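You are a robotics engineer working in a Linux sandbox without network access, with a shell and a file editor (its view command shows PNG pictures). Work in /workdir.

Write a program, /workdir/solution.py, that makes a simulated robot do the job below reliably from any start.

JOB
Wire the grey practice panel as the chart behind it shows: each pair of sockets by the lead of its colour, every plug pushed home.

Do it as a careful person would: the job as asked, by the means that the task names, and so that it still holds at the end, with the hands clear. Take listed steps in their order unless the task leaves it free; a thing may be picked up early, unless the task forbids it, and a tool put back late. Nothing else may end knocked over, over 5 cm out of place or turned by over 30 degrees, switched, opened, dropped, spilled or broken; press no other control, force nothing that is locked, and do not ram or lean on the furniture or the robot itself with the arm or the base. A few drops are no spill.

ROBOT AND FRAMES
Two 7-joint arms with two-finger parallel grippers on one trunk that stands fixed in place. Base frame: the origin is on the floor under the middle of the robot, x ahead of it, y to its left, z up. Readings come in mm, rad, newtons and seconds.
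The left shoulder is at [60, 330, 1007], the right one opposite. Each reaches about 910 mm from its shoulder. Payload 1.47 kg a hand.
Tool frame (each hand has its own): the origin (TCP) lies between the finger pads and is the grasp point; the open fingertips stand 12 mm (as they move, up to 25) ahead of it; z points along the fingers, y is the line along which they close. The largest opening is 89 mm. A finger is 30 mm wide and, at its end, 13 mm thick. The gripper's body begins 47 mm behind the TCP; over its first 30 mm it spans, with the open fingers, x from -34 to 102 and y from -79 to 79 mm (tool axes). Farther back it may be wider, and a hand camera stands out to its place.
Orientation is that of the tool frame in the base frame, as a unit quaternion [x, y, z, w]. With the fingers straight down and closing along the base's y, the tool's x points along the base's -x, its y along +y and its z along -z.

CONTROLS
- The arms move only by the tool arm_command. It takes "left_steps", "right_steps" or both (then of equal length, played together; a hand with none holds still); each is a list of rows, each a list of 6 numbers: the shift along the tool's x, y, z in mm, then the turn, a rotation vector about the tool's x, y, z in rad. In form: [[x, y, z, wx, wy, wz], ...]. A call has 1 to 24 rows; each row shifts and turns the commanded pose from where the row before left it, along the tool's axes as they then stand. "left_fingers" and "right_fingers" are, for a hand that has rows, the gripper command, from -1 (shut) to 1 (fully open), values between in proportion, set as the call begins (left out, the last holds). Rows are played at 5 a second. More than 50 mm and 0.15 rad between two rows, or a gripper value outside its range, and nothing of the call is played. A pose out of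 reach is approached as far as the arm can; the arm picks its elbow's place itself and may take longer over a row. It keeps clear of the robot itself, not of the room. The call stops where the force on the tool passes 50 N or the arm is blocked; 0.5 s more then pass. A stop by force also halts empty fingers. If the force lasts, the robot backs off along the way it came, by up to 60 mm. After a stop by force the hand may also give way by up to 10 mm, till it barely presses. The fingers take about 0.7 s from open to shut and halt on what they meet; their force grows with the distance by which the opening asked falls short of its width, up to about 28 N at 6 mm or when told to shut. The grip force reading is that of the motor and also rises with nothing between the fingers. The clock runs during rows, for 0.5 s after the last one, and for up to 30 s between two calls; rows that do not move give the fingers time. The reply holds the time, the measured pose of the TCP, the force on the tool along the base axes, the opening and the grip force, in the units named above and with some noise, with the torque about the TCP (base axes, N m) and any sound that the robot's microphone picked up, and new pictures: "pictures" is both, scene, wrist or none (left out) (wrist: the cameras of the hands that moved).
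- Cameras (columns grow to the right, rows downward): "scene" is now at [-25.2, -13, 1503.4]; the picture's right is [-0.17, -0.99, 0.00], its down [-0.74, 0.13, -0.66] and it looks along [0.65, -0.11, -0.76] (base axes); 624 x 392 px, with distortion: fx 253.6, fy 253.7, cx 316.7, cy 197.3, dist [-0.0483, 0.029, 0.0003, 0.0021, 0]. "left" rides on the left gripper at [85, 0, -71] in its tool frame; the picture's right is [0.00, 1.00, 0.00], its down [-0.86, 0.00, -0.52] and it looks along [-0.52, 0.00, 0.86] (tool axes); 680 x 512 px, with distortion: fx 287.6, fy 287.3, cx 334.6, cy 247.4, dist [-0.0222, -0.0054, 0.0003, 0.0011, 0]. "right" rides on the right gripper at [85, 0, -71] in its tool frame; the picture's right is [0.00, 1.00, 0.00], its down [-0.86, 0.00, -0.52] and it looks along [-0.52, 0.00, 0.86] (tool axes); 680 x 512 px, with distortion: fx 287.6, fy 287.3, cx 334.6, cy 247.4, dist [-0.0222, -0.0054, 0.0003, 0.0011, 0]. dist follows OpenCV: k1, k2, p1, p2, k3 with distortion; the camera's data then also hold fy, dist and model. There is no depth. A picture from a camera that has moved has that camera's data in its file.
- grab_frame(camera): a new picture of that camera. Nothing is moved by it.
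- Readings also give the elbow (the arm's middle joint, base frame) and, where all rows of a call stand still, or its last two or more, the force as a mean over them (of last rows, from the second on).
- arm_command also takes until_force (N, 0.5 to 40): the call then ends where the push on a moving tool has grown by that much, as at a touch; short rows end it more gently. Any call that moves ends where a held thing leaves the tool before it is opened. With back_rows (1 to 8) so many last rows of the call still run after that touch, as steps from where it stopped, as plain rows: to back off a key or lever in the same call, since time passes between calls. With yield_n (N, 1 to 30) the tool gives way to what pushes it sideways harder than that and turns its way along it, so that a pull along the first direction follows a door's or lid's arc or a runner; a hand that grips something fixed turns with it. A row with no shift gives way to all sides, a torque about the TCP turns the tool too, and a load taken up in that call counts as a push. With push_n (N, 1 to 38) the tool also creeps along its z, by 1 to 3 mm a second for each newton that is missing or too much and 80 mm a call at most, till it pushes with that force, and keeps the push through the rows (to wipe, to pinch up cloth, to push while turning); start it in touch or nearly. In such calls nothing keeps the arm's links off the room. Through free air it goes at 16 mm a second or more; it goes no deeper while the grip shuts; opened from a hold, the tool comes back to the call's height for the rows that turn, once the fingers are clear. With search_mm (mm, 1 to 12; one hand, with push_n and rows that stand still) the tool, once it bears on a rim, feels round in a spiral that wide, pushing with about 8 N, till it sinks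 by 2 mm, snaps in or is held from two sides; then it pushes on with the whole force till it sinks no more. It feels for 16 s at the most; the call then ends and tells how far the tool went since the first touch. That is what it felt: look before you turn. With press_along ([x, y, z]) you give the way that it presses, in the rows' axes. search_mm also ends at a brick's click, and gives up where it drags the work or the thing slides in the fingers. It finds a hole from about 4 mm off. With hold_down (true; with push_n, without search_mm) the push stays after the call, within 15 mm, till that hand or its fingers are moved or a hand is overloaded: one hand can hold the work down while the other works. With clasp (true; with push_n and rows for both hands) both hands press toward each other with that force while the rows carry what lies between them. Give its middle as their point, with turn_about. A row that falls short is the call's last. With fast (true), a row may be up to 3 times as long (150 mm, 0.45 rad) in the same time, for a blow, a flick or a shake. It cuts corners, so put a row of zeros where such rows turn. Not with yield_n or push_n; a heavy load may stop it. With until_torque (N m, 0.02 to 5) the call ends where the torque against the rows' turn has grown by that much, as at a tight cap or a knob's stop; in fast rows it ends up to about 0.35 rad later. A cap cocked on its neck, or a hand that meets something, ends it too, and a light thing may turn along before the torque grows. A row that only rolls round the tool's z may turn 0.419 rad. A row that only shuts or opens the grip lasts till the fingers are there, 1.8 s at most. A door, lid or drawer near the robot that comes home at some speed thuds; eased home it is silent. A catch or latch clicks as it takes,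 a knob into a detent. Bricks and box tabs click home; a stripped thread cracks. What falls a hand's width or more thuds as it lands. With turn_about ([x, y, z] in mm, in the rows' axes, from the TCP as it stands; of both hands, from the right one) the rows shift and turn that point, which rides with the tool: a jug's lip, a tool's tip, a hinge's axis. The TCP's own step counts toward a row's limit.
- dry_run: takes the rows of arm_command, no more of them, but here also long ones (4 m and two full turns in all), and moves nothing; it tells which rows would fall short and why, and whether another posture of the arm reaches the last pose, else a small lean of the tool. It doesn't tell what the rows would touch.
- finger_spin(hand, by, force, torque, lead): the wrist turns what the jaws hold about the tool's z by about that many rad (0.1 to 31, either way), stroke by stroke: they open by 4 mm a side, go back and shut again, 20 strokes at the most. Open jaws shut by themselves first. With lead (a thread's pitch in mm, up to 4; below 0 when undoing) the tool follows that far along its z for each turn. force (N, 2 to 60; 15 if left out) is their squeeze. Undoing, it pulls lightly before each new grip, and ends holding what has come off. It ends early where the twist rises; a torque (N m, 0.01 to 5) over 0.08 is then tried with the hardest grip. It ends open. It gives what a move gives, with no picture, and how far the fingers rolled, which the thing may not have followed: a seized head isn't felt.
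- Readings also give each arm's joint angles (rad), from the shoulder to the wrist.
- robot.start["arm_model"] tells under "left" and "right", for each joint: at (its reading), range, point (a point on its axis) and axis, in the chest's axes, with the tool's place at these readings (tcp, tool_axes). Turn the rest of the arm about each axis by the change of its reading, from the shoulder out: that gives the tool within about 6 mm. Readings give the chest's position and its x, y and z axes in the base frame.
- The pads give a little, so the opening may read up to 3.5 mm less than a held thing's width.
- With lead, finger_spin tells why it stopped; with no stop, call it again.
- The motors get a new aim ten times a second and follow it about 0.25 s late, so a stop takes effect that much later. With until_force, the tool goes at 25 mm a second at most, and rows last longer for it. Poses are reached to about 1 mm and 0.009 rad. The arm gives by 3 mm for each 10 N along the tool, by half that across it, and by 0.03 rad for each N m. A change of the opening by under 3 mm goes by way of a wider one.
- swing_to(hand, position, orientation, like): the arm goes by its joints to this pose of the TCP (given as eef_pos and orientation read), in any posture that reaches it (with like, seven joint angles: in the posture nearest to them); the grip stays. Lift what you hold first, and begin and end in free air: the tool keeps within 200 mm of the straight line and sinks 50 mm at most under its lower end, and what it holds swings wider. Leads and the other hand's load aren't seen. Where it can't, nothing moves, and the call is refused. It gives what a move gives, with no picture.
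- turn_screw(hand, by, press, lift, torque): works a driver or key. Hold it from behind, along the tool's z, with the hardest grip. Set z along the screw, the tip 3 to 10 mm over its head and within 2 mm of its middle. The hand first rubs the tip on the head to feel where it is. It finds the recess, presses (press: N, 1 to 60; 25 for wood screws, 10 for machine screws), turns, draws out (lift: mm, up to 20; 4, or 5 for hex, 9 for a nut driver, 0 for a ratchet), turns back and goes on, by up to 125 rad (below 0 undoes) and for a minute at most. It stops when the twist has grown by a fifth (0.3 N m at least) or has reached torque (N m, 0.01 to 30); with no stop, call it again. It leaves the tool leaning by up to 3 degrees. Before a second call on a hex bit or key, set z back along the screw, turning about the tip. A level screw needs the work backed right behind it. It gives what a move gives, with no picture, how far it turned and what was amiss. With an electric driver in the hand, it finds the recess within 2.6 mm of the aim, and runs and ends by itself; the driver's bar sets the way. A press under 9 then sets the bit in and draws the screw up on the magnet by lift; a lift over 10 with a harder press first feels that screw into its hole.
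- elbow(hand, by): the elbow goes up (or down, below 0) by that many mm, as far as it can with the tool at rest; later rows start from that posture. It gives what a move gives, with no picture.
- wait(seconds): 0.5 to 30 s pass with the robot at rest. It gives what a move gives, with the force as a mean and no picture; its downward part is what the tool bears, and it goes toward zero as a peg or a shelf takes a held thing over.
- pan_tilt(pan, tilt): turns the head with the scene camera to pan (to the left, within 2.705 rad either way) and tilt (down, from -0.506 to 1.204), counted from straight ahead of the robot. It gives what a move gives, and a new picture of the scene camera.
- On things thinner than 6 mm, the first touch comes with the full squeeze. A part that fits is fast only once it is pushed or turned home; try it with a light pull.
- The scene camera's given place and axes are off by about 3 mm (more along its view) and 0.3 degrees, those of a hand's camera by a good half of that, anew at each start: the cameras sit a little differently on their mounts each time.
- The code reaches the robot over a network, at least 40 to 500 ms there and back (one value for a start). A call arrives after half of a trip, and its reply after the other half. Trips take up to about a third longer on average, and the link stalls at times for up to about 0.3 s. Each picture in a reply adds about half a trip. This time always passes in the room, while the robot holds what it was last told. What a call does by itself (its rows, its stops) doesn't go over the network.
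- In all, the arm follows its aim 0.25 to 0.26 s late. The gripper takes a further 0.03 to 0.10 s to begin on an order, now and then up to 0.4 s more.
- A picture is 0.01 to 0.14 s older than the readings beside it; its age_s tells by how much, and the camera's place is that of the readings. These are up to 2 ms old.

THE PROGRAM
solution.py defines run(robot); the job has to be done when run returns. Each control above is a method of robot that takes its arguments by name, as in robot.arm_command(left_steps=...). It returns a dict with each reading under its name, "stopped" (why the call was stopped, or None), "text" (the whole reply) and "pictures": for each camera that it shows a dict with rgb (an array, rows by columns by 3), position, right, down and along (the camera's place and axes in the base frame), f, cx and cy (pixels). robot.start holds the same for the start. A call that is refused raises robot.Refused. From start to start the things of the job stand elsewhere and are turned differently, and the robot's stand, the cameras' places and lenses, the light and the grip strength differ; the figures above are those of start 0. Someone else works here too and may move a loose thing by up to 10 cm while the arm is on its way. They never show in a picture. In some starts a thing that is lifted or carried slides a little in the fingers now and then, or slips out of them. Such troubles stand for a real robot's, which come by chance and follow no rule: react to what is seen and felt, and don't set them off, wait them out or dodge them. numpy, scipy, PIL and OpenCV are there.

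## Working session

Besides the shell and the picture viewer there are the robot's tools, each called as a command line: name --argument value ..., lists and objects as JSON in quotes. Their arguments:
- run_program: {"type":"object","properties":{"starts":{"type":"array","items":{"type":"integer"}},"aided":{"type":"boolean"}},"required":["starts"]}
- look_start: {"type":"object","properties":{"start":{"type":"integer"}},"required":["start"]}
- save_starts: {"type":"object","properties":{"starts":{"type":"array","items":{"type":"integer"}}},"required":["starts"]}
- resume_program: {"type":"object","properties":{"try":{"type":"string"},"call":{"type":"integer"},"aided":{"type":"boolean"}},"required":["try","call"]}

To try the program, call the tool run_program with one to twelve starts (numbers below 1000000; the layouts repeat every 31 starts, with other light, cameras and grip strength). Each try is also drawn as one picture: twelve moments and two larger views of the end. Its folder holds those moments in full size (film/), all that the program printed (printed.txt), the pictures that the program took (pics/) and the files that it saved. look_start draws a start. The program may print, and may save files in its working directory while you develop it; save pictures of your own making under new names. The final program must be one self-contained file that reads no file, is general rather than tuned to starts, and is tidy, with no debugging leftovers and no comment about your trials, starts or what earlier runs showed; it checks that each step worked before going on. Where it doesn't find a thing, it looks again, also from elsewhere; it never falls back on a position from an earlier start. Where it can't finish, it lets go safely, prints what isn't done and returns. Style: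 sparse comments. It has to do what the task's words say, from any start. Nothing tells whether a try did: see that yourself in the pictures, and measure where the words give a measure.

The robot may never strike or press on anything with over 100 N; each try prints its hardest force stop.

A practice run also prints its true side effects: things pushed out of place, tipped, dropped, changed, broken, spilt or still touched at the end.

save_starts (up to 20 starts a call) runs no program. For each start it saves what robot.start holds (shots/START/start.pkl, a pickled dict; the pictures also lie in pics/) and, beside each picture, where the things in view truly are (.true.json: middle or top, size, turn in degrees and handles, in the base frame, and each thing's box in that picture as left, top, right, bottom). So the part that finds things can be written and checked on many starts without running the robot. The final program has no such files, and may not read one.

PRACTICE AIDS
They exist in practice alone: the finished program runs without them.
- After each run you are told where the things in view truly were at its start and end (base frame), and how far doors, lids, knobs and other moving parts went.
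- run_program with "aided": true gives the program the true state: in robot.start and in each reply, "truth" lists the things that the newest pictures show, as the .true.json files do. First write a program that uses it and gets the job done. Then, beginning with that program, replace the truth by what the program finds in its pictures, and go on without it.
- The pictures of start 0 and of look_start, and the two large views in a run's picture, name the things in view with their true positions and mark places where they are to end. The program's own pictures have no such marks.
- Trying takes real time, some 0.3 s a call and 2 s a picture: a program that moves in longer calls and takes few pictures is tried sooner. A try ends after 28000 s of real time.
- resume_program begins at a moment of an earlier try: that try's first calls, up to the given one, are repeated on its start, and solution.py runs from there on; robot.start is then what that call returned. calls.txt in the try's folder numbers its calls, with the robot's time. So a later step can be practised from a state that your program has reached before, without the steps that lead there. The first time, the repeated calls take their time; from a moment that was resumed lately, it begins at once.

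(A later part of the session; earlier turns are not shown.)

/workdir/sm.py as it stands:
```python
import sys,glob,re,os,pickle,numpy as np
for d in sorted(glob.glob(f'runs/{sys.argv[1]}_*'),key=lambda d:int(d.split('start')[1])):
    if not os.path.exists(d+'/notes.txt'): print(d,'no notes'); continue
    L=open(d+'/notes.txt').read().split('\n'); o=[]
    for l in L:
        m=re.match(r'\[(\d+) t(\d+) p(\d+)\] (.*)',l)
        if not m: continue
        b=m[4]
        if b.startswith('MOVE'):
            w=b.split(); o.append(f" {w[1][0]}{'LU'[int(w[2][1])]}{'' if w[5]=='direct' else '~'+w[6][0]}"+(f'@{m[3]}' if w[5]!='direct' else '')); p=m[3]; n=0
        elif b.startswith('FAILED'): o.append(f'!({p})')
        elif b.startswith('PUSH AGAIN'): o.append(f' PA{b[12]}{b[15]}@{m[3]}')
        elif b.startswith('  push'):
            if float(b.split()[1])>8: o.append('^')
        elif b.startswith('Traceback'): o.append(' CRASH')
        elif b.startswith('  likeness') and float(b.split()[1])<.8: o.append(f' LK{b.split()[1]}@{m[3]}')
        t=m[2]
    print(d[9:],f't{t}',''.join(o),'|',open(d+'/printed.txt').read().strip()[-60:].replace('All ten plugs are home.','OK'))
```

run_program --starts '[0,2,3,4,6,9,12,14,15,18,29,25]' --aided true

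```text
start 0: the program ran to its end; ended at 1405 s after 631 calls; force stops 0; side effects: none; picture: runs/014_start0/film.png
truly, at the start (base frame, mm): blue lead middle [466.0, 16.0, 744.0]; blue plug middle [545.0, 76.0, 746.0], turned -64.0 degrees; blue plug middle [562.0, 45.0, 747.0], turned -62.0 degrees; red lead middle [470.0, -9.0, 744.0]; red plug middle [567.0, -32.0, 746.0], turned -112.0 degrees; red plug middle [555.0, -63.0, 746.0], turned -112.0 degrees; yellow lead middle [459.0, -153.0, 743.0]; yellow plug middle [551.0, -116.0, 746.0], turned -78.0 degrees; yellow plug middle [559.0, -150.0, 746.0], turned -78.0 degrees; orange lead middle [462.0, -224.0, 743.0]; orange plug middle [556.0, -189.0, 746.0], turned -80.0 degrees; orange plug middle [562.0, -224.0, 746.0], turned -80.0 degrees; green lead middle [455.0, -329.0, 743.0]; green plug middle [552.0, -305.0, 746.0], turned -87.0 degrees; green plug middle [554.0, -340.0, 746.0], turned -87.0 degrees; brass spacer middle [428.0, 215.0, 749.0], turned -90.0 degrees
truly, at the end (base frame, mm): blue lead middle [599.0, -226.0, 788.0]; blue plug middle [642.0, -289.0, 770.0], turned -87.0 degrees; blue plug middle [703.0, -220.0, 836.0], turned 92.0 degrees; red lead middle [598.0, -112.0, 778.0]; red plug middle [700.0, -154.0, 836.0], turned 93.0 degrees; red plug middle [629.0, -26.0, 770.0], turned -87.0 degrees; yellow lead middle [614.0, -205.0, 781.0]; yellow plug middle [707.0, -286.0, 836.0], turned 93.0 degrees; yellow plug middle [632.0, -92.0, 770.0], turned -87.0 degrees; orange lead middle [618.0, -117.0, 784.0]; orange plug middle [638.0, -223.0, 770.0], turned -88.0 degrees; orange plug middle [694.0, -23.0, 836.0], turned 93.0 degrees; green lead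 middle [625.0, -121.0, 800.0]; green plug middle [635.0, -157.0, 770.0], turned -87.0 degrees; green plug middle [697.0, -88.0, 836.0], turned 93.0 degrees; camera foot middle [468.0, 385.0, 773.0], turned -90.0 degrees
All ten plugs are home.

start 2: the program ran to its end; ended at 861 s after 328 calls; force stops 0; side effects: none; picture: runs/014_start2/film.png
truly, at the start (base frame, mm): blue lead middle [381.0, 198.0, 744.0]; blue plug middle [480.0, 214.0, 746.0], turned -91.0 degrees; blue plug middle [480.0, 178.0, 746.0], turned -88.0 degrees; red lead middle [459.0, 222.0, 743.0]; red plug middle [561.0, 231.0, 746.0], turned -92.0 degrees; red plug middle [555.0, 196.0, 746.0], turned -94.0 degrees; yellow lead middle [398.0, 49.0, 743.0]; yellow plug middle [498.0, 54.0, 746.0], turned -97.0 degrees; yellow plug middle [493.0, 19.0, 746.0], turned -97.0 degrees; orange lead middle [394.0, -84.0, 743.0]; orange plug middle [483.0, -38.0, 746.0], turned -73.0 degrees; orange plug middle [493.0, -72.0, 746.0], turned -73.0 degrees; green lead middle [404.0, -179.0, 743.0]; green plug middle [495.0, -137.0, 746.0], turned -76.0 degrees; green plug middle [503.0, -171.0, 746.0], turned -76.0 degrees; practice panel middle [637.0, -11.0, 807.0], turned -89.0 degrees
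truly, at the end (base frame, mm): blue lead middle [513.0, -86.0, 782.0]; blue plug middle [626.0, -77.0, 836.0], turned -89.0 degrees; blue plug middle [563.0, -145.0, 770.0], turned -89.0 degrees; red lead middle [512.0, 33.0, 780.0]; red plug middle [557.0, 119.0, 770.0], turned -89.0 degrees; red plug middle [625.0, -11.0, 836.0], turned -89.0 degrees; yellow lead middle [525.0, -56.0, 787.0]; yellow plug middle [558.0, 53.0, 770.0], turned -88.0 degrees; yellow plug middle [628.0, -143.0, 836.0], turned -89.0 degrees; orange lead middle [529.0, 31.0, 781.0]; orange plug middle [561.0, -79.0, 770.0], turned -89.0 degrees; orange plug middle [622.0, 120.0, 836.0], turned 91.0 degrees; green lead middle [506.0, 46.0, 806.0]; green plug middle [560.0, -13.0, 770.0], turned -89.0 degrees; green plug middle [623.0, 55.0, 836.0], turned 91.0 degrees; brass spacer middle [378.0, 420.0, 749.0], turned -90.0 degrees
All ten plugs are home.

start 3: the program ran to its end; ended at 1349 s after 406 calls; force stops 0; side effects: none; picture: runs/014_start3/film.png
truly, at the start (base frame, mm): blue lead middle [439.0, 113.0, 743.0]; blue plug middle [533.0, 79.0, 746.0], turned -120.0 degrees; blue plug middle [516.0, 49.0, 746.0], turned -120.0 degrees; red lead middle [388.0, -38.0, 743.0]; red plug middle [489.0, -32.0, 746.0], turned -97.0 degrees; red plug middle [484.0, -67.0, 746.0], turned -97.0 degrees; yellow lead middle [374.0, -153.0, 744.0]; yellow plug middle [470.0, -110.0, 746.0], turned -77.0 degrees; yellow plug middle [468.0, -145.0, 746.0], turned -70.0 degrees; orange lead middle [379.0, -201.0, 744.0]; orange plug middle [473.0, -190.0, 746.0], turned -94.0 degrees; orange plug middle [482.0, -215.0, 746.0], turned -90.0 degrees; green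 lead middle [349.0, -308.0, 743.0]; green plug middle [440.0, -266.0, 746.0], turned -75.0 degrees; green plug middle [449.0, -300.0, 746.0], turned -75.0 degrees; practice panel middle [657.0, -163.0, 807.0], turned -91.0 degrees
truly, at the end (base frame, mm): blue lead middle [539.0, -228.0, 787.0]; blue plug middle [578.0, -294.0, 770.0], turned -91.0 degrees; blue plug middle [643.0, -228.0, 836.0], turned 89.0 degrees; red lead middle [539.0, -107.0, 777.0]; red plug middle [580.0, -30.0, 770.0], turned -91.0 degrees; red plug middle [644.0, -162.0, 836.0], turned -91.0 degrees; yellow lead middle [547.0, -206.0, 780.0]; yellow plug middle [580.0, -96.0, 770.0], turned -90.0 degrees; yellow plug middle [643.0, -294.0, 836.0], turned -91.0 degrees; orange lead middle [547.0, -120.0, 793.0]; orange plug middle [578.0, -228.0, 770.0], turned -91.0 degrees; orange plug middle [645.0, -31.0, 836.0], turned 90.0 degrees; green lead middle [538.0, -93.0, 790.0]; green plug middle [645.0, -96.0, 836.0], turned 90.0 degrees; green plug middle [579.0, -162.0, 770.0], turned -91.0 degrees; camera foot middle [418.0, 385.0, 773.0], turned -90.0 degrees
All ten plugs are home.

start 4: the program ran to its end; ended at 921 s after 293 calls; force stops 0; side effects: none; picture: runs/014_start4/film.png
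truly, at the start (base frame, mm): blue lead middle [532.0, 273.0, 743.0]; blue plug middle [630.0, 291.0, 746.0], turned -89.0 degrees; blue plug middle [630.0, 256.0, 746.0], turned -89.0 degrees; red lead middle [431.0, 94.0, 743.0]; red plug middle [523.0, 133.0, 746.0], turned -72.0 degrees; red plug middle [529.0, 110.0, 746.0], turned -73.0 degrees; yellow lead middle [431.0, 34.0, 743.0]; yellow plug middle [527.0, 34.0, 746.0], turned -105.0 degrees; yellow plug middle [530.0, 4.0, 746.0], turned -99.0 degrees; orange lead middle [440.0, -68.0, 744.0]; orange plug middle [535.0, -34.0, 746.0], turned -81.0 degrees; orange plug middle [538.0, -68.0, 746.0], turned -80.0 degrees; green lead middle [452.0, -115.0, 744.0]; green plug middle [545.0, -120.0, 746.0], turned -107.0 degrees; green plug middle [549.0, -158.0, 746.0], turned -108.0 degrees; brass spacer middle [428.0, 365.0, 749.0], turned -90.0 degrees
truly, at the end (base frame, mm): blue lead middle [574.0, -93.0, 791.0]; blue plug middle [676.0, -52.0, 836.0], turned -85.0 degrees; blue plug middle [617.0, -123.0, 770.0], turned -85.0 degrees; red lead middle [560.0, 58.0, 776.0]; red plug middle [595.0, 140.0, 770.0], turned -85.0 degrees; red plug middle [670.0, 14.0, 836.0], turned -85.0 degrees; yellow lead middle [582.0, -39.0, 780.0]; yellow plug middle [681.0, -118.0, 836.0], turned 95.0 degrees; yellow plug middle [600.0, 74.0, 770.0], turned -85.0 degrees; orange lead middle [569.0, 47.0, 792.0]; orange plug middle [611.0, -57.0, 770.0], turned -86.0 degrees; orange plug middle [659.0, 145.0, 836.0], turned 95.0 degrees; green lead middle [549.0, 61.0, 809.0]; green plug middle [606.0, 8.0, 770.0], turned -85.0 degrees; green plug middle [665.0, 80.0, 836.0], turned 95.0 degrees; brass spacer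 middle [428.0, 365.0, 749.0], turned -90.0 degrees
All ten plugs are home.

start 6: the program ran to its end; ended at 1185 s after 444 calls; force stops 0; side effects: none; picture: runs/014_start6/film.png
truly, at the start (base frame, mm): blue lead middle [389.0, 241.0, 743.0]; blue plug middle [478.0, 287.0, 746.0], turned -72.0 degrees; blue plug middle [488.0, 254.0, 746.0], turned -72.0 degrees; red lead middle [411.0, 168.0, 743.0]; red plug middle [507.0, 198.0, 746.0], turned -83.0 degrees; red plug middle [511.0, 163.0, 746.0], turned -83.0 degrees; yellow lead middle [396.0, 36.0, 744.0]; yellow plug middle [479.0, 91.0, 746.0], turned -66.0 degrees; yellow plug middle [493.0, 59.0, 746.0], turned -68.0 degrees; orange lead middle [399.0, 0.0, 744.0]; orange plug middle [500.0, 3.0, 746.0], turned -98.0 degrees; orange plug middle [494.0, -31.0, 746.0], turned -97.0 degrees; green lead middle [405.0, -148.0, 743.0]; green plug middle [490.0, -96.0, 746.0], turned -69.0 degrees; green plug middle [503.0, -128.0, 746.0], turned -69.0 degrees; brass spacer middle [378.0, 415.0, 749.0], turned -90.0 degrees
truly, at the end (base frame, mm): blue lead middle [503.0, -9.0, 811.0]; blue plug middle [558.0, -61.0, 770.0], turned -87.0 degrees; blue plug middle [620.0, 8.0, 836.0], turned 93.0 degrees; red lead middle [523.0, 115.0, 775.0]; red plug middle [616.0, 74.0, 836.0], turned 93.0 degrees; red plug middle [545.0, 203.0, 770.0], turned -87.0 degrees; yellow lead middle [518.0, 26.0, 787.0]; yellow plug middle [548.0, 137.0, 770.0], turned -87.0 degrees; yellow plug middle [623.0, -57.0, 836.0], turned -88.0 degrees; orange lead middle [518.0, 115.0, 781.0]; orange plug middle [555.0, 5.0, 770.0], turned -88.0 degrees; orange plug middle [610.0, 206.0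, 836.0], turned 93.0 degrees; green lead middle [500.0, 121.0, 813.0]; green plug middle [551.0, 71.0, 770.0], turned -87.0 degrees; green plug middle [613.0, 140.0, 836.0], turned 92.0 degrees; brass spacer middle [378.0, 415.0, 749.0], turned -90.0 degrees
All ten plugs are home.

start 9: the program ran to its end; ended at 1036 s after 345 calls; force stops 0; side effects: none; picture: runs/014_start9/film.png
truly, at the start (base frame, mm): blue lead middle [429.0, 177.0, 743.0]; blue plug middle [526.0, 156.0, 746.0], turned -112.0 degrees; blue plug middle [513.0, 124.0, 746.0], turned -112.0 degrees; red lead middle [413.0, -2.0, 743.0]; red plug middle [510.0, 27.0, 746.0], turned -83.0 degrees; red plug middle [514.0, -8.0, 746.0], turned -83.0 degrees; yellow lead middle [384.0, -91.0, 743.0]; yellow plug middle [479.0, -58.0, 746.0], turned -81.0 degrees; yellow plug middle [484.0, -93.0, 746.0], turned -81.0 degrees; orange lead middle [373.0, -205.0, 743.0]; orange plug middle [451.0, -142.0, 746.0], turned -62.0 degrees; orange plug middle [468.0, -173.0, 747.0], turned -62.0 degrees; green lead middle [421.0, -234.0, 744.0]; green plug middle [517.0, -260.0, 746.0], turned -117.0 degrees; green plug middle [502.0, -291.0, 746.0], turned -116.0 degrees; brass spacer middle [378.0, 265.0, 749.0], turned -90.0 degrees
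truly, at the end (base frame, mm): blue lead middle [525.0, -166.0, 789.0]; blue plug middle [566.0, -231.0, 770.0], turned -89.0 degrees; blue plug middle [629.0, -164.0, 836.0], turned 91.0 degrees; red lead middle [526.0, -55.0, 793.0]; red plug middle [628.0, -98.0, 836.0], turned 91.0 degrees; red plug middle [560.0, 33.0, 770.0], turned -89.0 degrees; yellow lead middle [532.0, -144.0, 782.0]; yellow plug middle [561.0, -33.0, 770.0], turned -88.0 degrees; yellow plug middle [631.0, -230.0, 836.0], turned -89.0 degrees; orange lead middle [524.0, -54.0, 789.0]; orange plug middle [625.0, 34.0, 836.0], turned -88.0 degrees; orange plug middle [564.0, -165.0, 770.0], turned -89.0 degrees; green lead middle [509.0, -40.0, 807.0]; green plug middle [563.0, -99.0, 770.0], turned -89.0 degrees; green plug middle [626.0, -32.0, 836.0], turned 91.0 degrees; brass spacer middle [378.0, 320.0, 749.0], turned -90.0 degrees
All ten plugs are home.

start 12: the program ran to its end; ended at 938 s after 378 calls; force stops 0; side effects: none; picture: runs/014_start12/film.png
truly, at the start (base frame, mm): blue lead middle [440.0, 26.0, 743.0]; blue plug middle [536.0, 53.0, 746.0], turned -84.0 degrees; blue plug middle [539.0, 18.0, 746.0], turned -84.0 degrees; red lead middle [420.0, -75.0, 743.0]; red plug middle [508.0, -27.0, 746.0], turned -71.0 degrees; red plug middle [519.0, -60.0, 746.0], turned -71.0 degrees; yellow lead middle [475.0, -132.0, 743.0]; yellow plug middle [575.0, -120.0, 746.0], turned -93.0 degrees; yellow plug middle [573.0, -155.0, 746.0], turned -93.0 degrees; orange lead middle [545.0, -282.0, 743.0]; orange plug middle [632.0, -292.0, 746.0], turned -87.0 degrees; orange plug middle [634.0, -327.0, 746.0], turned -87.0 degrees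; green lead middle [455.0, -335.0, 743.0]; green plug middle [550.0, -302.0, 746.0], turned -81.0 degrees; green plug middle [555.0, -337.0, 746.0], turned -81.0 degrees; brass spacer middle [428.0, 215.0, 749.0], turned -90.0 degrees
truly, at the end (base frame, mm): blue lead middle [607.0, -148.0, 778.0]; blue plug middle [622.0, -214.0, 770.0], turned -89.0 degrees; blue plug middle [686.0, -147.0, 836.0], turned 91.0 degrees; red lead middle [629.0, -9.0, 812.0]; red plug middle [684.0, -81.0, 836.0], turned 91.0 degrees; red plug middle [617.0, 50.0, 770.0], turned -89.0 degrees; yellow lead middle [586.0, -127.0, 788.0]; yellow plug middle [687.0, -213.0, 836.0], turned 91.0 degrees; yellow plug middle [618.0, -16.0, 770.0], turned -89.0 degrees; orange lead middle [586.0, -33.0, 785.0]; orange plug middle [682.0, 51.0, 836.0], turned -89.0 degrees; orange plug middle [621.0, -148.0, 770.0], turned -89.0 degrees; green lead middle [570.0, -27.0, 813.0]; green plug middle [620.0, -82.0, 770.0], turned -89.0 degrees; green plug middle [683.0, -15.0, 836.0], turned 91.0 degrees; brass spacer middle [428.0, 270.0, 749.0], turned -90.0 degrees
All ten plugs are home.

start 14: the program ran to its end; ended at 946 s after 373 calls; force stops 0; side effects: none; picture: runs/014_start14/film.png
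truly, at the start (base frame, mm): blue lead middle [504.0, 306.0, 743.0]; blue plug middle [604.0, 310.0, 746.0], turned -98.0 degrees; blue plug middle [599.0, 275.0, 746.0], turned -98.0 degrees; red lead middle [467.0, 149.0, 743.0]; red plug middle [556.0, 195.0, 746.0], turned -73.0 degrees; red plug middle [567.0, 161.0, 746.0], turned -73.0 degrees; yellow lead middle [448.0, 87.0, 744.0]; yellow plug middle [548.0, 105.0, 747.0], turned -87.0 degrees; yellow plug middle [544.0, 72.0, 747.0], turned -87.0 degrees; orange lead middle [413.0, 56.0, 743.0]; orange plug middle [510.0, 32.0, 747.0], turned -112.0 degrees; orange plug middle [495.0, 0.0, 746.0], turned -117.0 degrees; green lead middle [485.0, -150.0, 743.0]; green plug middle [576.0, -108.0, 746.0], turned -75.0 degrees; green plug middle [584.0, -142.0, 746.0], turned -75.0 degrees; brass spacer middle [428.0, 415.0, 749.0], turned -90.0 degrees
truly, at the end (base frame, mm): blue lead middle [568.0, -40.0, 808.0]; blue plug middle [620.0, -98.0, 770.0], turned -90.0 degrees; blue plug middle [685.0, -32.0, 836.0], turned 90.0 degrees; red lead middle [599.0, 98.0, 800.0]; red plug middle [622.0, 166.0, 770.0], turned -90.0 degrees; red plug middle [686.0, 34.0, 836.0], turned -91.0 degrees; yellow lead middle [586.0, -8.0, 785.0]; yellow plug middle [621.0, 100.0, 770.0], turned -90.0 degrees; yellow plug middle [685.0, -98.0, 836.0], turned -91.0 degrees; orange lead middle [594.0, 80.0, 783.0]; orange plug middle [620.0, -32.0, 770.0], turned -91.0 degrees; orange plug middle [687.0, 166.0, 836.0], turned 89.0 degrees; green lead middle [578.0, 87.0, 778.0]; green plug middle [621.0, 34.0, 770.0], turned -91.0 degrees; green plug middle [686.0, 100.0, 836.0], turned -90.0 degrees; track bed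 middle [478.0, -355.0, 779.0], turned -90.0 degrees
All ten plugs are home.

start 15: the program ran to its end; ended at 982 s after 379 calls; force stops 0; side effects: none; picture: runs/014_start15/film.png
truly, at the start (base frame, mm): blue lead middle [399.0, 219.0, 743.0]; blue plug middle [498.0, 209.0, 746.0], turned -106.0 degrees; blue plug middle [489.0, 175.0, 746.0], turned -106.0 degrees; red lead middle [448.0, 107.0, 743.0]; red plug middle [547.0, 126.0, 746.0], turned -87.0 degrees; red plug middle [547.0, 90.0, 746.0], turned -92.0 degrees; yellow lead middle [421.0, 69.0, 744.0]; yellow plug middle [513.0, 33.0, 746.0], turned -118.0 degrees; yellow plug middle [501.0, 11.0, 746.0], turned -116.0 degrees; orange lead middle [425.0, -42.0, 743.0]; orange plug middle [525.0, -40.0, 746.0], turned -99.0 degrees; orange plug middle [519.0, -74.0, 746.0], turned -99.0 degrees; green lead middle [558.0, -168.0, 743.0]; green plug middle [648.0, -213.0, 746.0], turned -126.0 degrees; green plug middle [627.0, -241.0, 746.0], turned -126.0 degrees; brass spacer middle [428.0, 365.0, 749.0], turned -90.0 degrees
truly, at the end (base frame, mm): blue lead middle [561.0, -28.0, 782.0]; blue plug middle [674.0, -13.0, 836.0], turned -86.0 degrees; blue plug middle [614.0, -83.0, 770.0], turned -86.0 degrees; red lead middle [558.0, 96.0, 775.0]; red plug middle [593.0, 180.0, 770.0], turned -85.0 degrees; red plug middle [668.0, 53.0, 836.0], turned -86.0 degrees; yellow lead middle [581.0, 1.0, 781.0]; yellow plug middle [679.0, -78.0, 836.0], turned 94.0 degrees; yellow plug middle [598.0, 114.0, 770.0], turned -85.0 degrees; orange lead middle [568.0, 88.0, 790.0]; orange plug middle [609.0, -18.0, 770.0], turned -86.0 degrees; orange plug middle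 [658.0, 185.0, 836.0], turned 95.0 degrees; green lead middle [548.0, 92.0, 787.0]; green plug middle [604.0, 48.0, 770.0], turned -86.0 degrees; green plug middle [663.0, 119.0, 836.0], turned -86.0 degrees; brass spacer middle [428.0, 420.0, 749.0], turned -90.0 degrees
All ten plugs are home.

start 18: the program ran to its end; ended at 992 s after 369 calls; force stops 0; side effects: none; picture: runs/014_start18/film.png
truly, at the start (base frame, mm): blue lead middle [447.0, 214.0, 743.0]; blue plug middle [547.0, 214.0, 746.0], turned -100.0 degrees; blue plug middle [541.0, 179.0, 746.0], turned -100.0 degrees; red lead middle [445.0, 66.0, 743.0]; red plug middle [525.0, 127.0, 746.0], turned -62.0 degrees; red plug middle [541.0, 96.0, 746.0], turned -62.0 degrees; yellow lead middle [440.0, -10.0, 744.0]; yellow plug middle [533.0, 35.0, 746.0], turned -69.0 degrees; yellow plug middle [535.0, 4.0, 746.0], turned -72.0 degrees; orange lead middle [467.0, -51.0, 743.0]; orange plug middle [566.0, -43.0, 746.0], turned -92.0 degrees; orange plug middle [563.0, -74.0, 746.0], turned -97.0 degrees; green lead middle [610.0, -251.0, 743.0]; green plug middle [687.0, -196.0, 746.0], turned -53.0 degrees; green plug middle [708.0, -223.0, 746.0], turned -53.0 degrees; brass spacer middle [428.0, 365.0, 749.0], turned -90.0 degrees
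truly, at the end (base frame, mm): blue lead middle [562.0, -9.0, 782.0]; blue plug middle [675.0, -7.0, 836.0], turned -93.0 degrees; blue plug middle [607.0, -71.0, 770.0], turned -93.0 degrees; red lead middle [595.0, 113.0, 783.0]; red plug middle [619.0, 193.0, 770.0], turned -92.0 degrees; red plug middle [678.0, 58.0, 836.0], turned -92.0 degrees; yellow lead middle [585.0, 18.0, 781.0]; yellow plug middle [672.0, -73.0, 836.0], turned 88.0 degrees; yellow plug middle [616.0, 127.0, 770.0], turned -92.0 degrees; orange lead middle [584.0, 106.0, 785.0]; orange plug middle [610.0, -4.0, 770.0], turned -93.0 degrees; orange plug middle [684.0, 190.0, 836.0], turned 88.0 degrees; green lead middle [572.0, 122.0, 778.0]; green plug middle [613.0, 61.0, 770.0], turned -92.0 degrees; green plug middle [681.0, 124.0, 836.0], turned -93.0 degrees; brass spacer middle [428.0, 420.0, 749.0], turned -90.0 degrees
All ten plugs are home.

start 29: the program ran to its end; ended at 1287 s after 519 calls; force stops 0; side effects: none; picture: runs/014_start29/film.png
truly, at the start (base frame, mm): blue lead middle [444.0, 114.0, 743.0]; blue plug middle [541.0, 138.0, 746.0], turned -87.0 degrees; blue plug middle [543.0, 103.0, 746.0], turned -87.0 degrees; red lead middle [410.0, 12.0, 743.0]; red plug middle [512.0, 39.0, 746.0], turned -77.0 degrees; red plug middle [503.0, 15.0, 746.0], turned -74.0 degrees; yellow lead middle [426.0, -77.0, 747.0]; yellow plug middle [521.0, -47.0, 746.0], turned 111.0 degrees; yellow plug middle [521.0, -84.0, 747.0], turned 83.0 degrees; orange lead middle [456.0, -145.0, 743.0]; orange plug middle [554.0, -125.0, 746.0], turned -89.0 degrees; orange plug middle [555.0, -160.0, 746.0], turned -89.0 degrees; green lead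 middle [496.0, -281.0, 743.0]; green plug middle [594.0, -266.0, 746.0], turned -92.0 degrees; green plug middle [593.0, -301.0, 746.0], turned -92.0 degrees; brass spacer middle [428.0, 265.0, 749.0], turned -90.0 degrees
truly, at the end (base frame, mm): blue lead middle [572.0, -81.0, 796.0]; blue plug middle [608.0, -148.0, 770.0], turned -89.0 degrees; blue plug middle [672.0, -81.0, 836.0], turned 91.0 degrees; red lead middle [567.0, 34.0, 772.0]; red plug middle [604.0, 116.0, 770.0], turned -89.0 degrees; red plug middle [671.0, -15.0, 836.0], turned -89.0 degrees; yellow lead middle [595.0, -59.0, 779.0]; yellow plug middle [673.0, -147.0, 835.0], turned 90.0 degrees; yellow plug middle [605.0, 49.0, 770.0], turned 92.0 degrees; orange lead middle [571.0, 28.0, 784.0]; orange plug middle [669.0, 117.0, 836.0], turned -89.0 degrees; orange plug middle [607.0, -82.0, 770.0], turned -90.0 degrees; green lead middle [555.0, 40.0, 812.0]; green plug middle [606.0, -16.0, 770.0], turned -89.0 degrees; green plug middle [670.0, 51.0, 836.0], turned 91.0 degrees; brass spacer middle [428.0, 320.0, 749.0], turned -90.0 degrees
All ten plugs are home.

start 25: the program ran to its end; ended at 1009 s after 319 calls; force stops 0; side effects: none; picture: runs/014_start25/film.png
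truly, at the start (base frame, mm): blue lead middle [461.0, 157.0, 743.0]; blue plug middle [558.0, 179.0, 746.0], turned -87.0 degrees; blue plug middle [560.0, 144.0, 746.0], turned -87.0 degrees; red lead middle [417.0, -11.0, 744.0]; red plug middle [507.0, 35.0, 746.0], turned -70.0 degrees; red plug middle [516.0, 1.0, 746.0], turned -73.0 degrees; yellow lead middle [418.0, -62.0, 743.0]; yellow plug middle [518.0, -62.0, 746.0], turned -99.0 degrees; yellow plug middle [512.0, -97.0, 746.0], turned -101.0 degrees; orange lead middle [396.0, -156.0, 743.0]; orange plug middle [496.0, -147.0, 746.0], turned -95.0 degrees; orange plug middle [493.0, -182.0, 746.0], turned -95.0 degrees; green lead middle [421.0, -286.0, 743.0]; green plug middle [519.0, -265.0, 746.0], turned -88.0 degrees; green plug middle [520.0, -300.0, 746.0], turned -88.0 degrees
truly, at the end (base frame, mm): blue lead middle [521.0, -161.0, 792.0]; blue plug middle [627.0, -136.0, 836.0], turned -94.0 degrees; blue plug middle [557.0, -197.0, 770.0], turned -94.0 degrees; red lead middle [533.0, -17.0, 776.0]; red plug middle [632.0, -70.0, 836.0], turned 86.0 degrees; red plug middle [576.0, 66.0, 770.0], turned -94.0 degrees; yellow lead middle [536.0, -109.0, 782.0]; yellow plug middle [622.0, -202.0, 836.0], turned 86.0 degrees; yellow plug middle [572.0, 0.0, 770.0], turned -94.0 degrees; orange lead middle [536.0, -18.0, 783.0]; orange plug middle [641.0, 61.0, 836.0], turned -94.0 degrees; orange plug middle [562.0, -131.0, 770.0], turned -94.0 degrees; green lead middle [523.0, -2.0, 783.0]; green plug middle [637.0, -4.0, 836.0], turned -94.0 degrees; green plug middle [567.0, -65.0, 770.0], turned -94.0 degrees; brass spacer middle [378.0, 320.0, 749.0], turned -90.0 degrees
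All ten plugs are home.
```

```bash
cd /workdir && python3 sm.py 014; grep -h dangle runs/014_start{0,3,6,12}/notes.txt | cut -c1-200; python3 mp.py 014_start0
```

```text
start0 t1405  yL yU!(18) yU!(23) yU^!(27) yU~c@32 yU^^^^^^ rL rU^^^^^^^^^!(46) rU oL!(56) oL oU gL gU~c@75 gU bL~p@84 bL~p@88 bL^^^^ bU | OK
start2 t861  oL oU yL yU gL gU^^^^^^ bL bU rL rU | OK
start3 t1349  yL yU rL rU!(28) rU oL oU gL!(48) gL!(53) gL!(58) gL gU bL PA02@78 bU | OK
start4 t920  yL yU rL!(23) rL rU oL oU gL gU bL bU | OK
start6 t1185  yL^^^^^^^^^!(13) rL rU^ rU~c@28 rU oL oU^ yL yU gL PA14@62 gU!(65) gU~c@69 gU bL bU | OK
start9 t1036  yL yU rL rU oL oU gL gU bL~p@53 bL!(57) bL bU PA04@71 | OK
start12 t938  bL bU rL rU!(28) rU yL yU^^^^ oL oU gL^^^ gU | OK
start14 t946  oL oU^^^^^^^^^!(18) oU^^^^^^ yL yU rL rU gL gU bL bU | OK
start15 t982  yL!(13) yL!(17) yL yU rL rU!(36) rU!(40) rU~c@44 rU oL oU bL bU gL gU | OK
start18 t992  rL rU~p@18!(18) rU^^ yL^^^^ yU!(32) yU~c@36 yU oL oU bL bU gL gU | OK
start25 t1009  rL rU yL yU!(28) yU oL oU gL gU bL bU | OK
start29 t1287  rL!(13) rL!(17) rL!(21) rL!(25) rL~c@29 rL rU~c@38 rU yL yU!(52) yU!(56) yU~c@60 yU oL oU bL bU PA14@89 gL~p@92 gL^ PA14@101 gU^ | OK
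[41 t94 p14]   dangle [('y', [-64.0, 16.0, -311.0], 3), ('y', [7.0, 0.0, -20.0], 91)]
[222 t494 p42]   dangle [('r', [-59.0, 16.0, -318.0], 3), ('r', [7.0, -0.0, -20.0], 90)]
[334 t718 p57]   dangle [('o', [4.0, 37.0, -18.0], 90), ('o', [8.0, 2.0, -19.0], 90)]
[355 t781 p61]   dangle [('o', [7.0, 0.0, -18.0], 90), ('o', [-61.0, -20.0, -310.0], 3)]
[413 t937 p71]   dangle [('g', [9.0, 0.0, -20.0], 91), ('g', [-58.0, -24.0, -314.0], 4)]
[546 t1252 p93]   dangle [('b', [9.0, 1.0, -17.0], 97), ('b', [-59.0, -19.0, -315.0], 7)]
[42 t112 p14]   dangle [('y', [9.0, 0.0, -20.0], 90), ('y', [-58.0, 3.0, -313.0], 3)]
[92 t280 p24]   dangle [('r', [10.0, -0.0, -19.0], 91), ('r', [-59.0, 6.0, -319.0], 3)]
[167 t516 p39]   dangle [('o', [11.0, -1.0, -20.0], 90), ('o', [-59.0, -13.0, -312.0], 3)]
[218 t689 p49]   dangle [('g', [10.0, 0.0, -19.0], 90), ('g', [-59.0, -15.0, -312.0], 4)]
[245 t795 p54]   dangle [('g', [12.0, -0.0, -20.0], 93), ('g', [-56.0, -0.0, -311.0], 2)]
[269 t898 p59]   dangle [('g', [11.0, -0.0, -19.0], 90), ('g', [-57.0, 5.0, -310.0], 3)]
[295 t1012 p64]   dangle [('g', [-68.0, -9.0, -305.0], 17), ('g', [8.0, -1.0, -20.0], 90)]
[346 t1185 p74]   dangle [('b', [12.0, -1.0, -18.0], 90), ('b', [-56.0, 3.0, -310.0], 3)]
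[38 t93 p14]   dangle [('y', [10.0, 0.0, -17.0], 101), ('y', [-53.0, 1.0, -319.0], 3)]
[93 t238 p19]   dangle [('r', [-60.0, 15.0, -318.0], 4), ('r', [9.0, 1.0, -19.0], 90)]
[196 t504 p38]   dangle [('o', [8.0, 0.0, -19.0], 90), ('o', [-60.0, -19.0, -311.0], 3)]
[248 t653 p48]   dangle [('y', [8.0, 1.0, -21.0], 90), ('y', [-61.0, -5.0, -315.0], 2)]
[306 t828 p58]   dangle [('g', [8.0, 0.0, -19.0], 91), ('g', [-58.0, -16.0, -312.0], 3)]
[405 t1081 p79]   dangle [('b', [8.0, 0.0, -19.0], 90), ('b', [-64.0, 1.0, -310.0], 2)]
[41 t92 p14]   dangle [('b', [10.0, 0.0, -20.0], 90), ('b', [-64.0, -2.0, -310.0], 1)]
[97 t249 p24]   dangle [('r', [-63.0, 11.0, -319.0], 2), ('r', [10.0, 1.0, -20.0], 90)]
[176 t460 p39]   dangle [('y', [-54.0, 17.0, -312.0], 3), ('y', [11.0, 1.0, -20.0], 90)]
[247 t638 p49]   dangle [('o', [-47.0, 10.0, -306.0], 14), ('o', [10.0, 0.0, -18.0], 90)]
[324 t816 p65]   dangle [('g', [10.0, 0.0, -19.0], 91), ('g', [-57.0, -20.0, -313.0], 4)]
```

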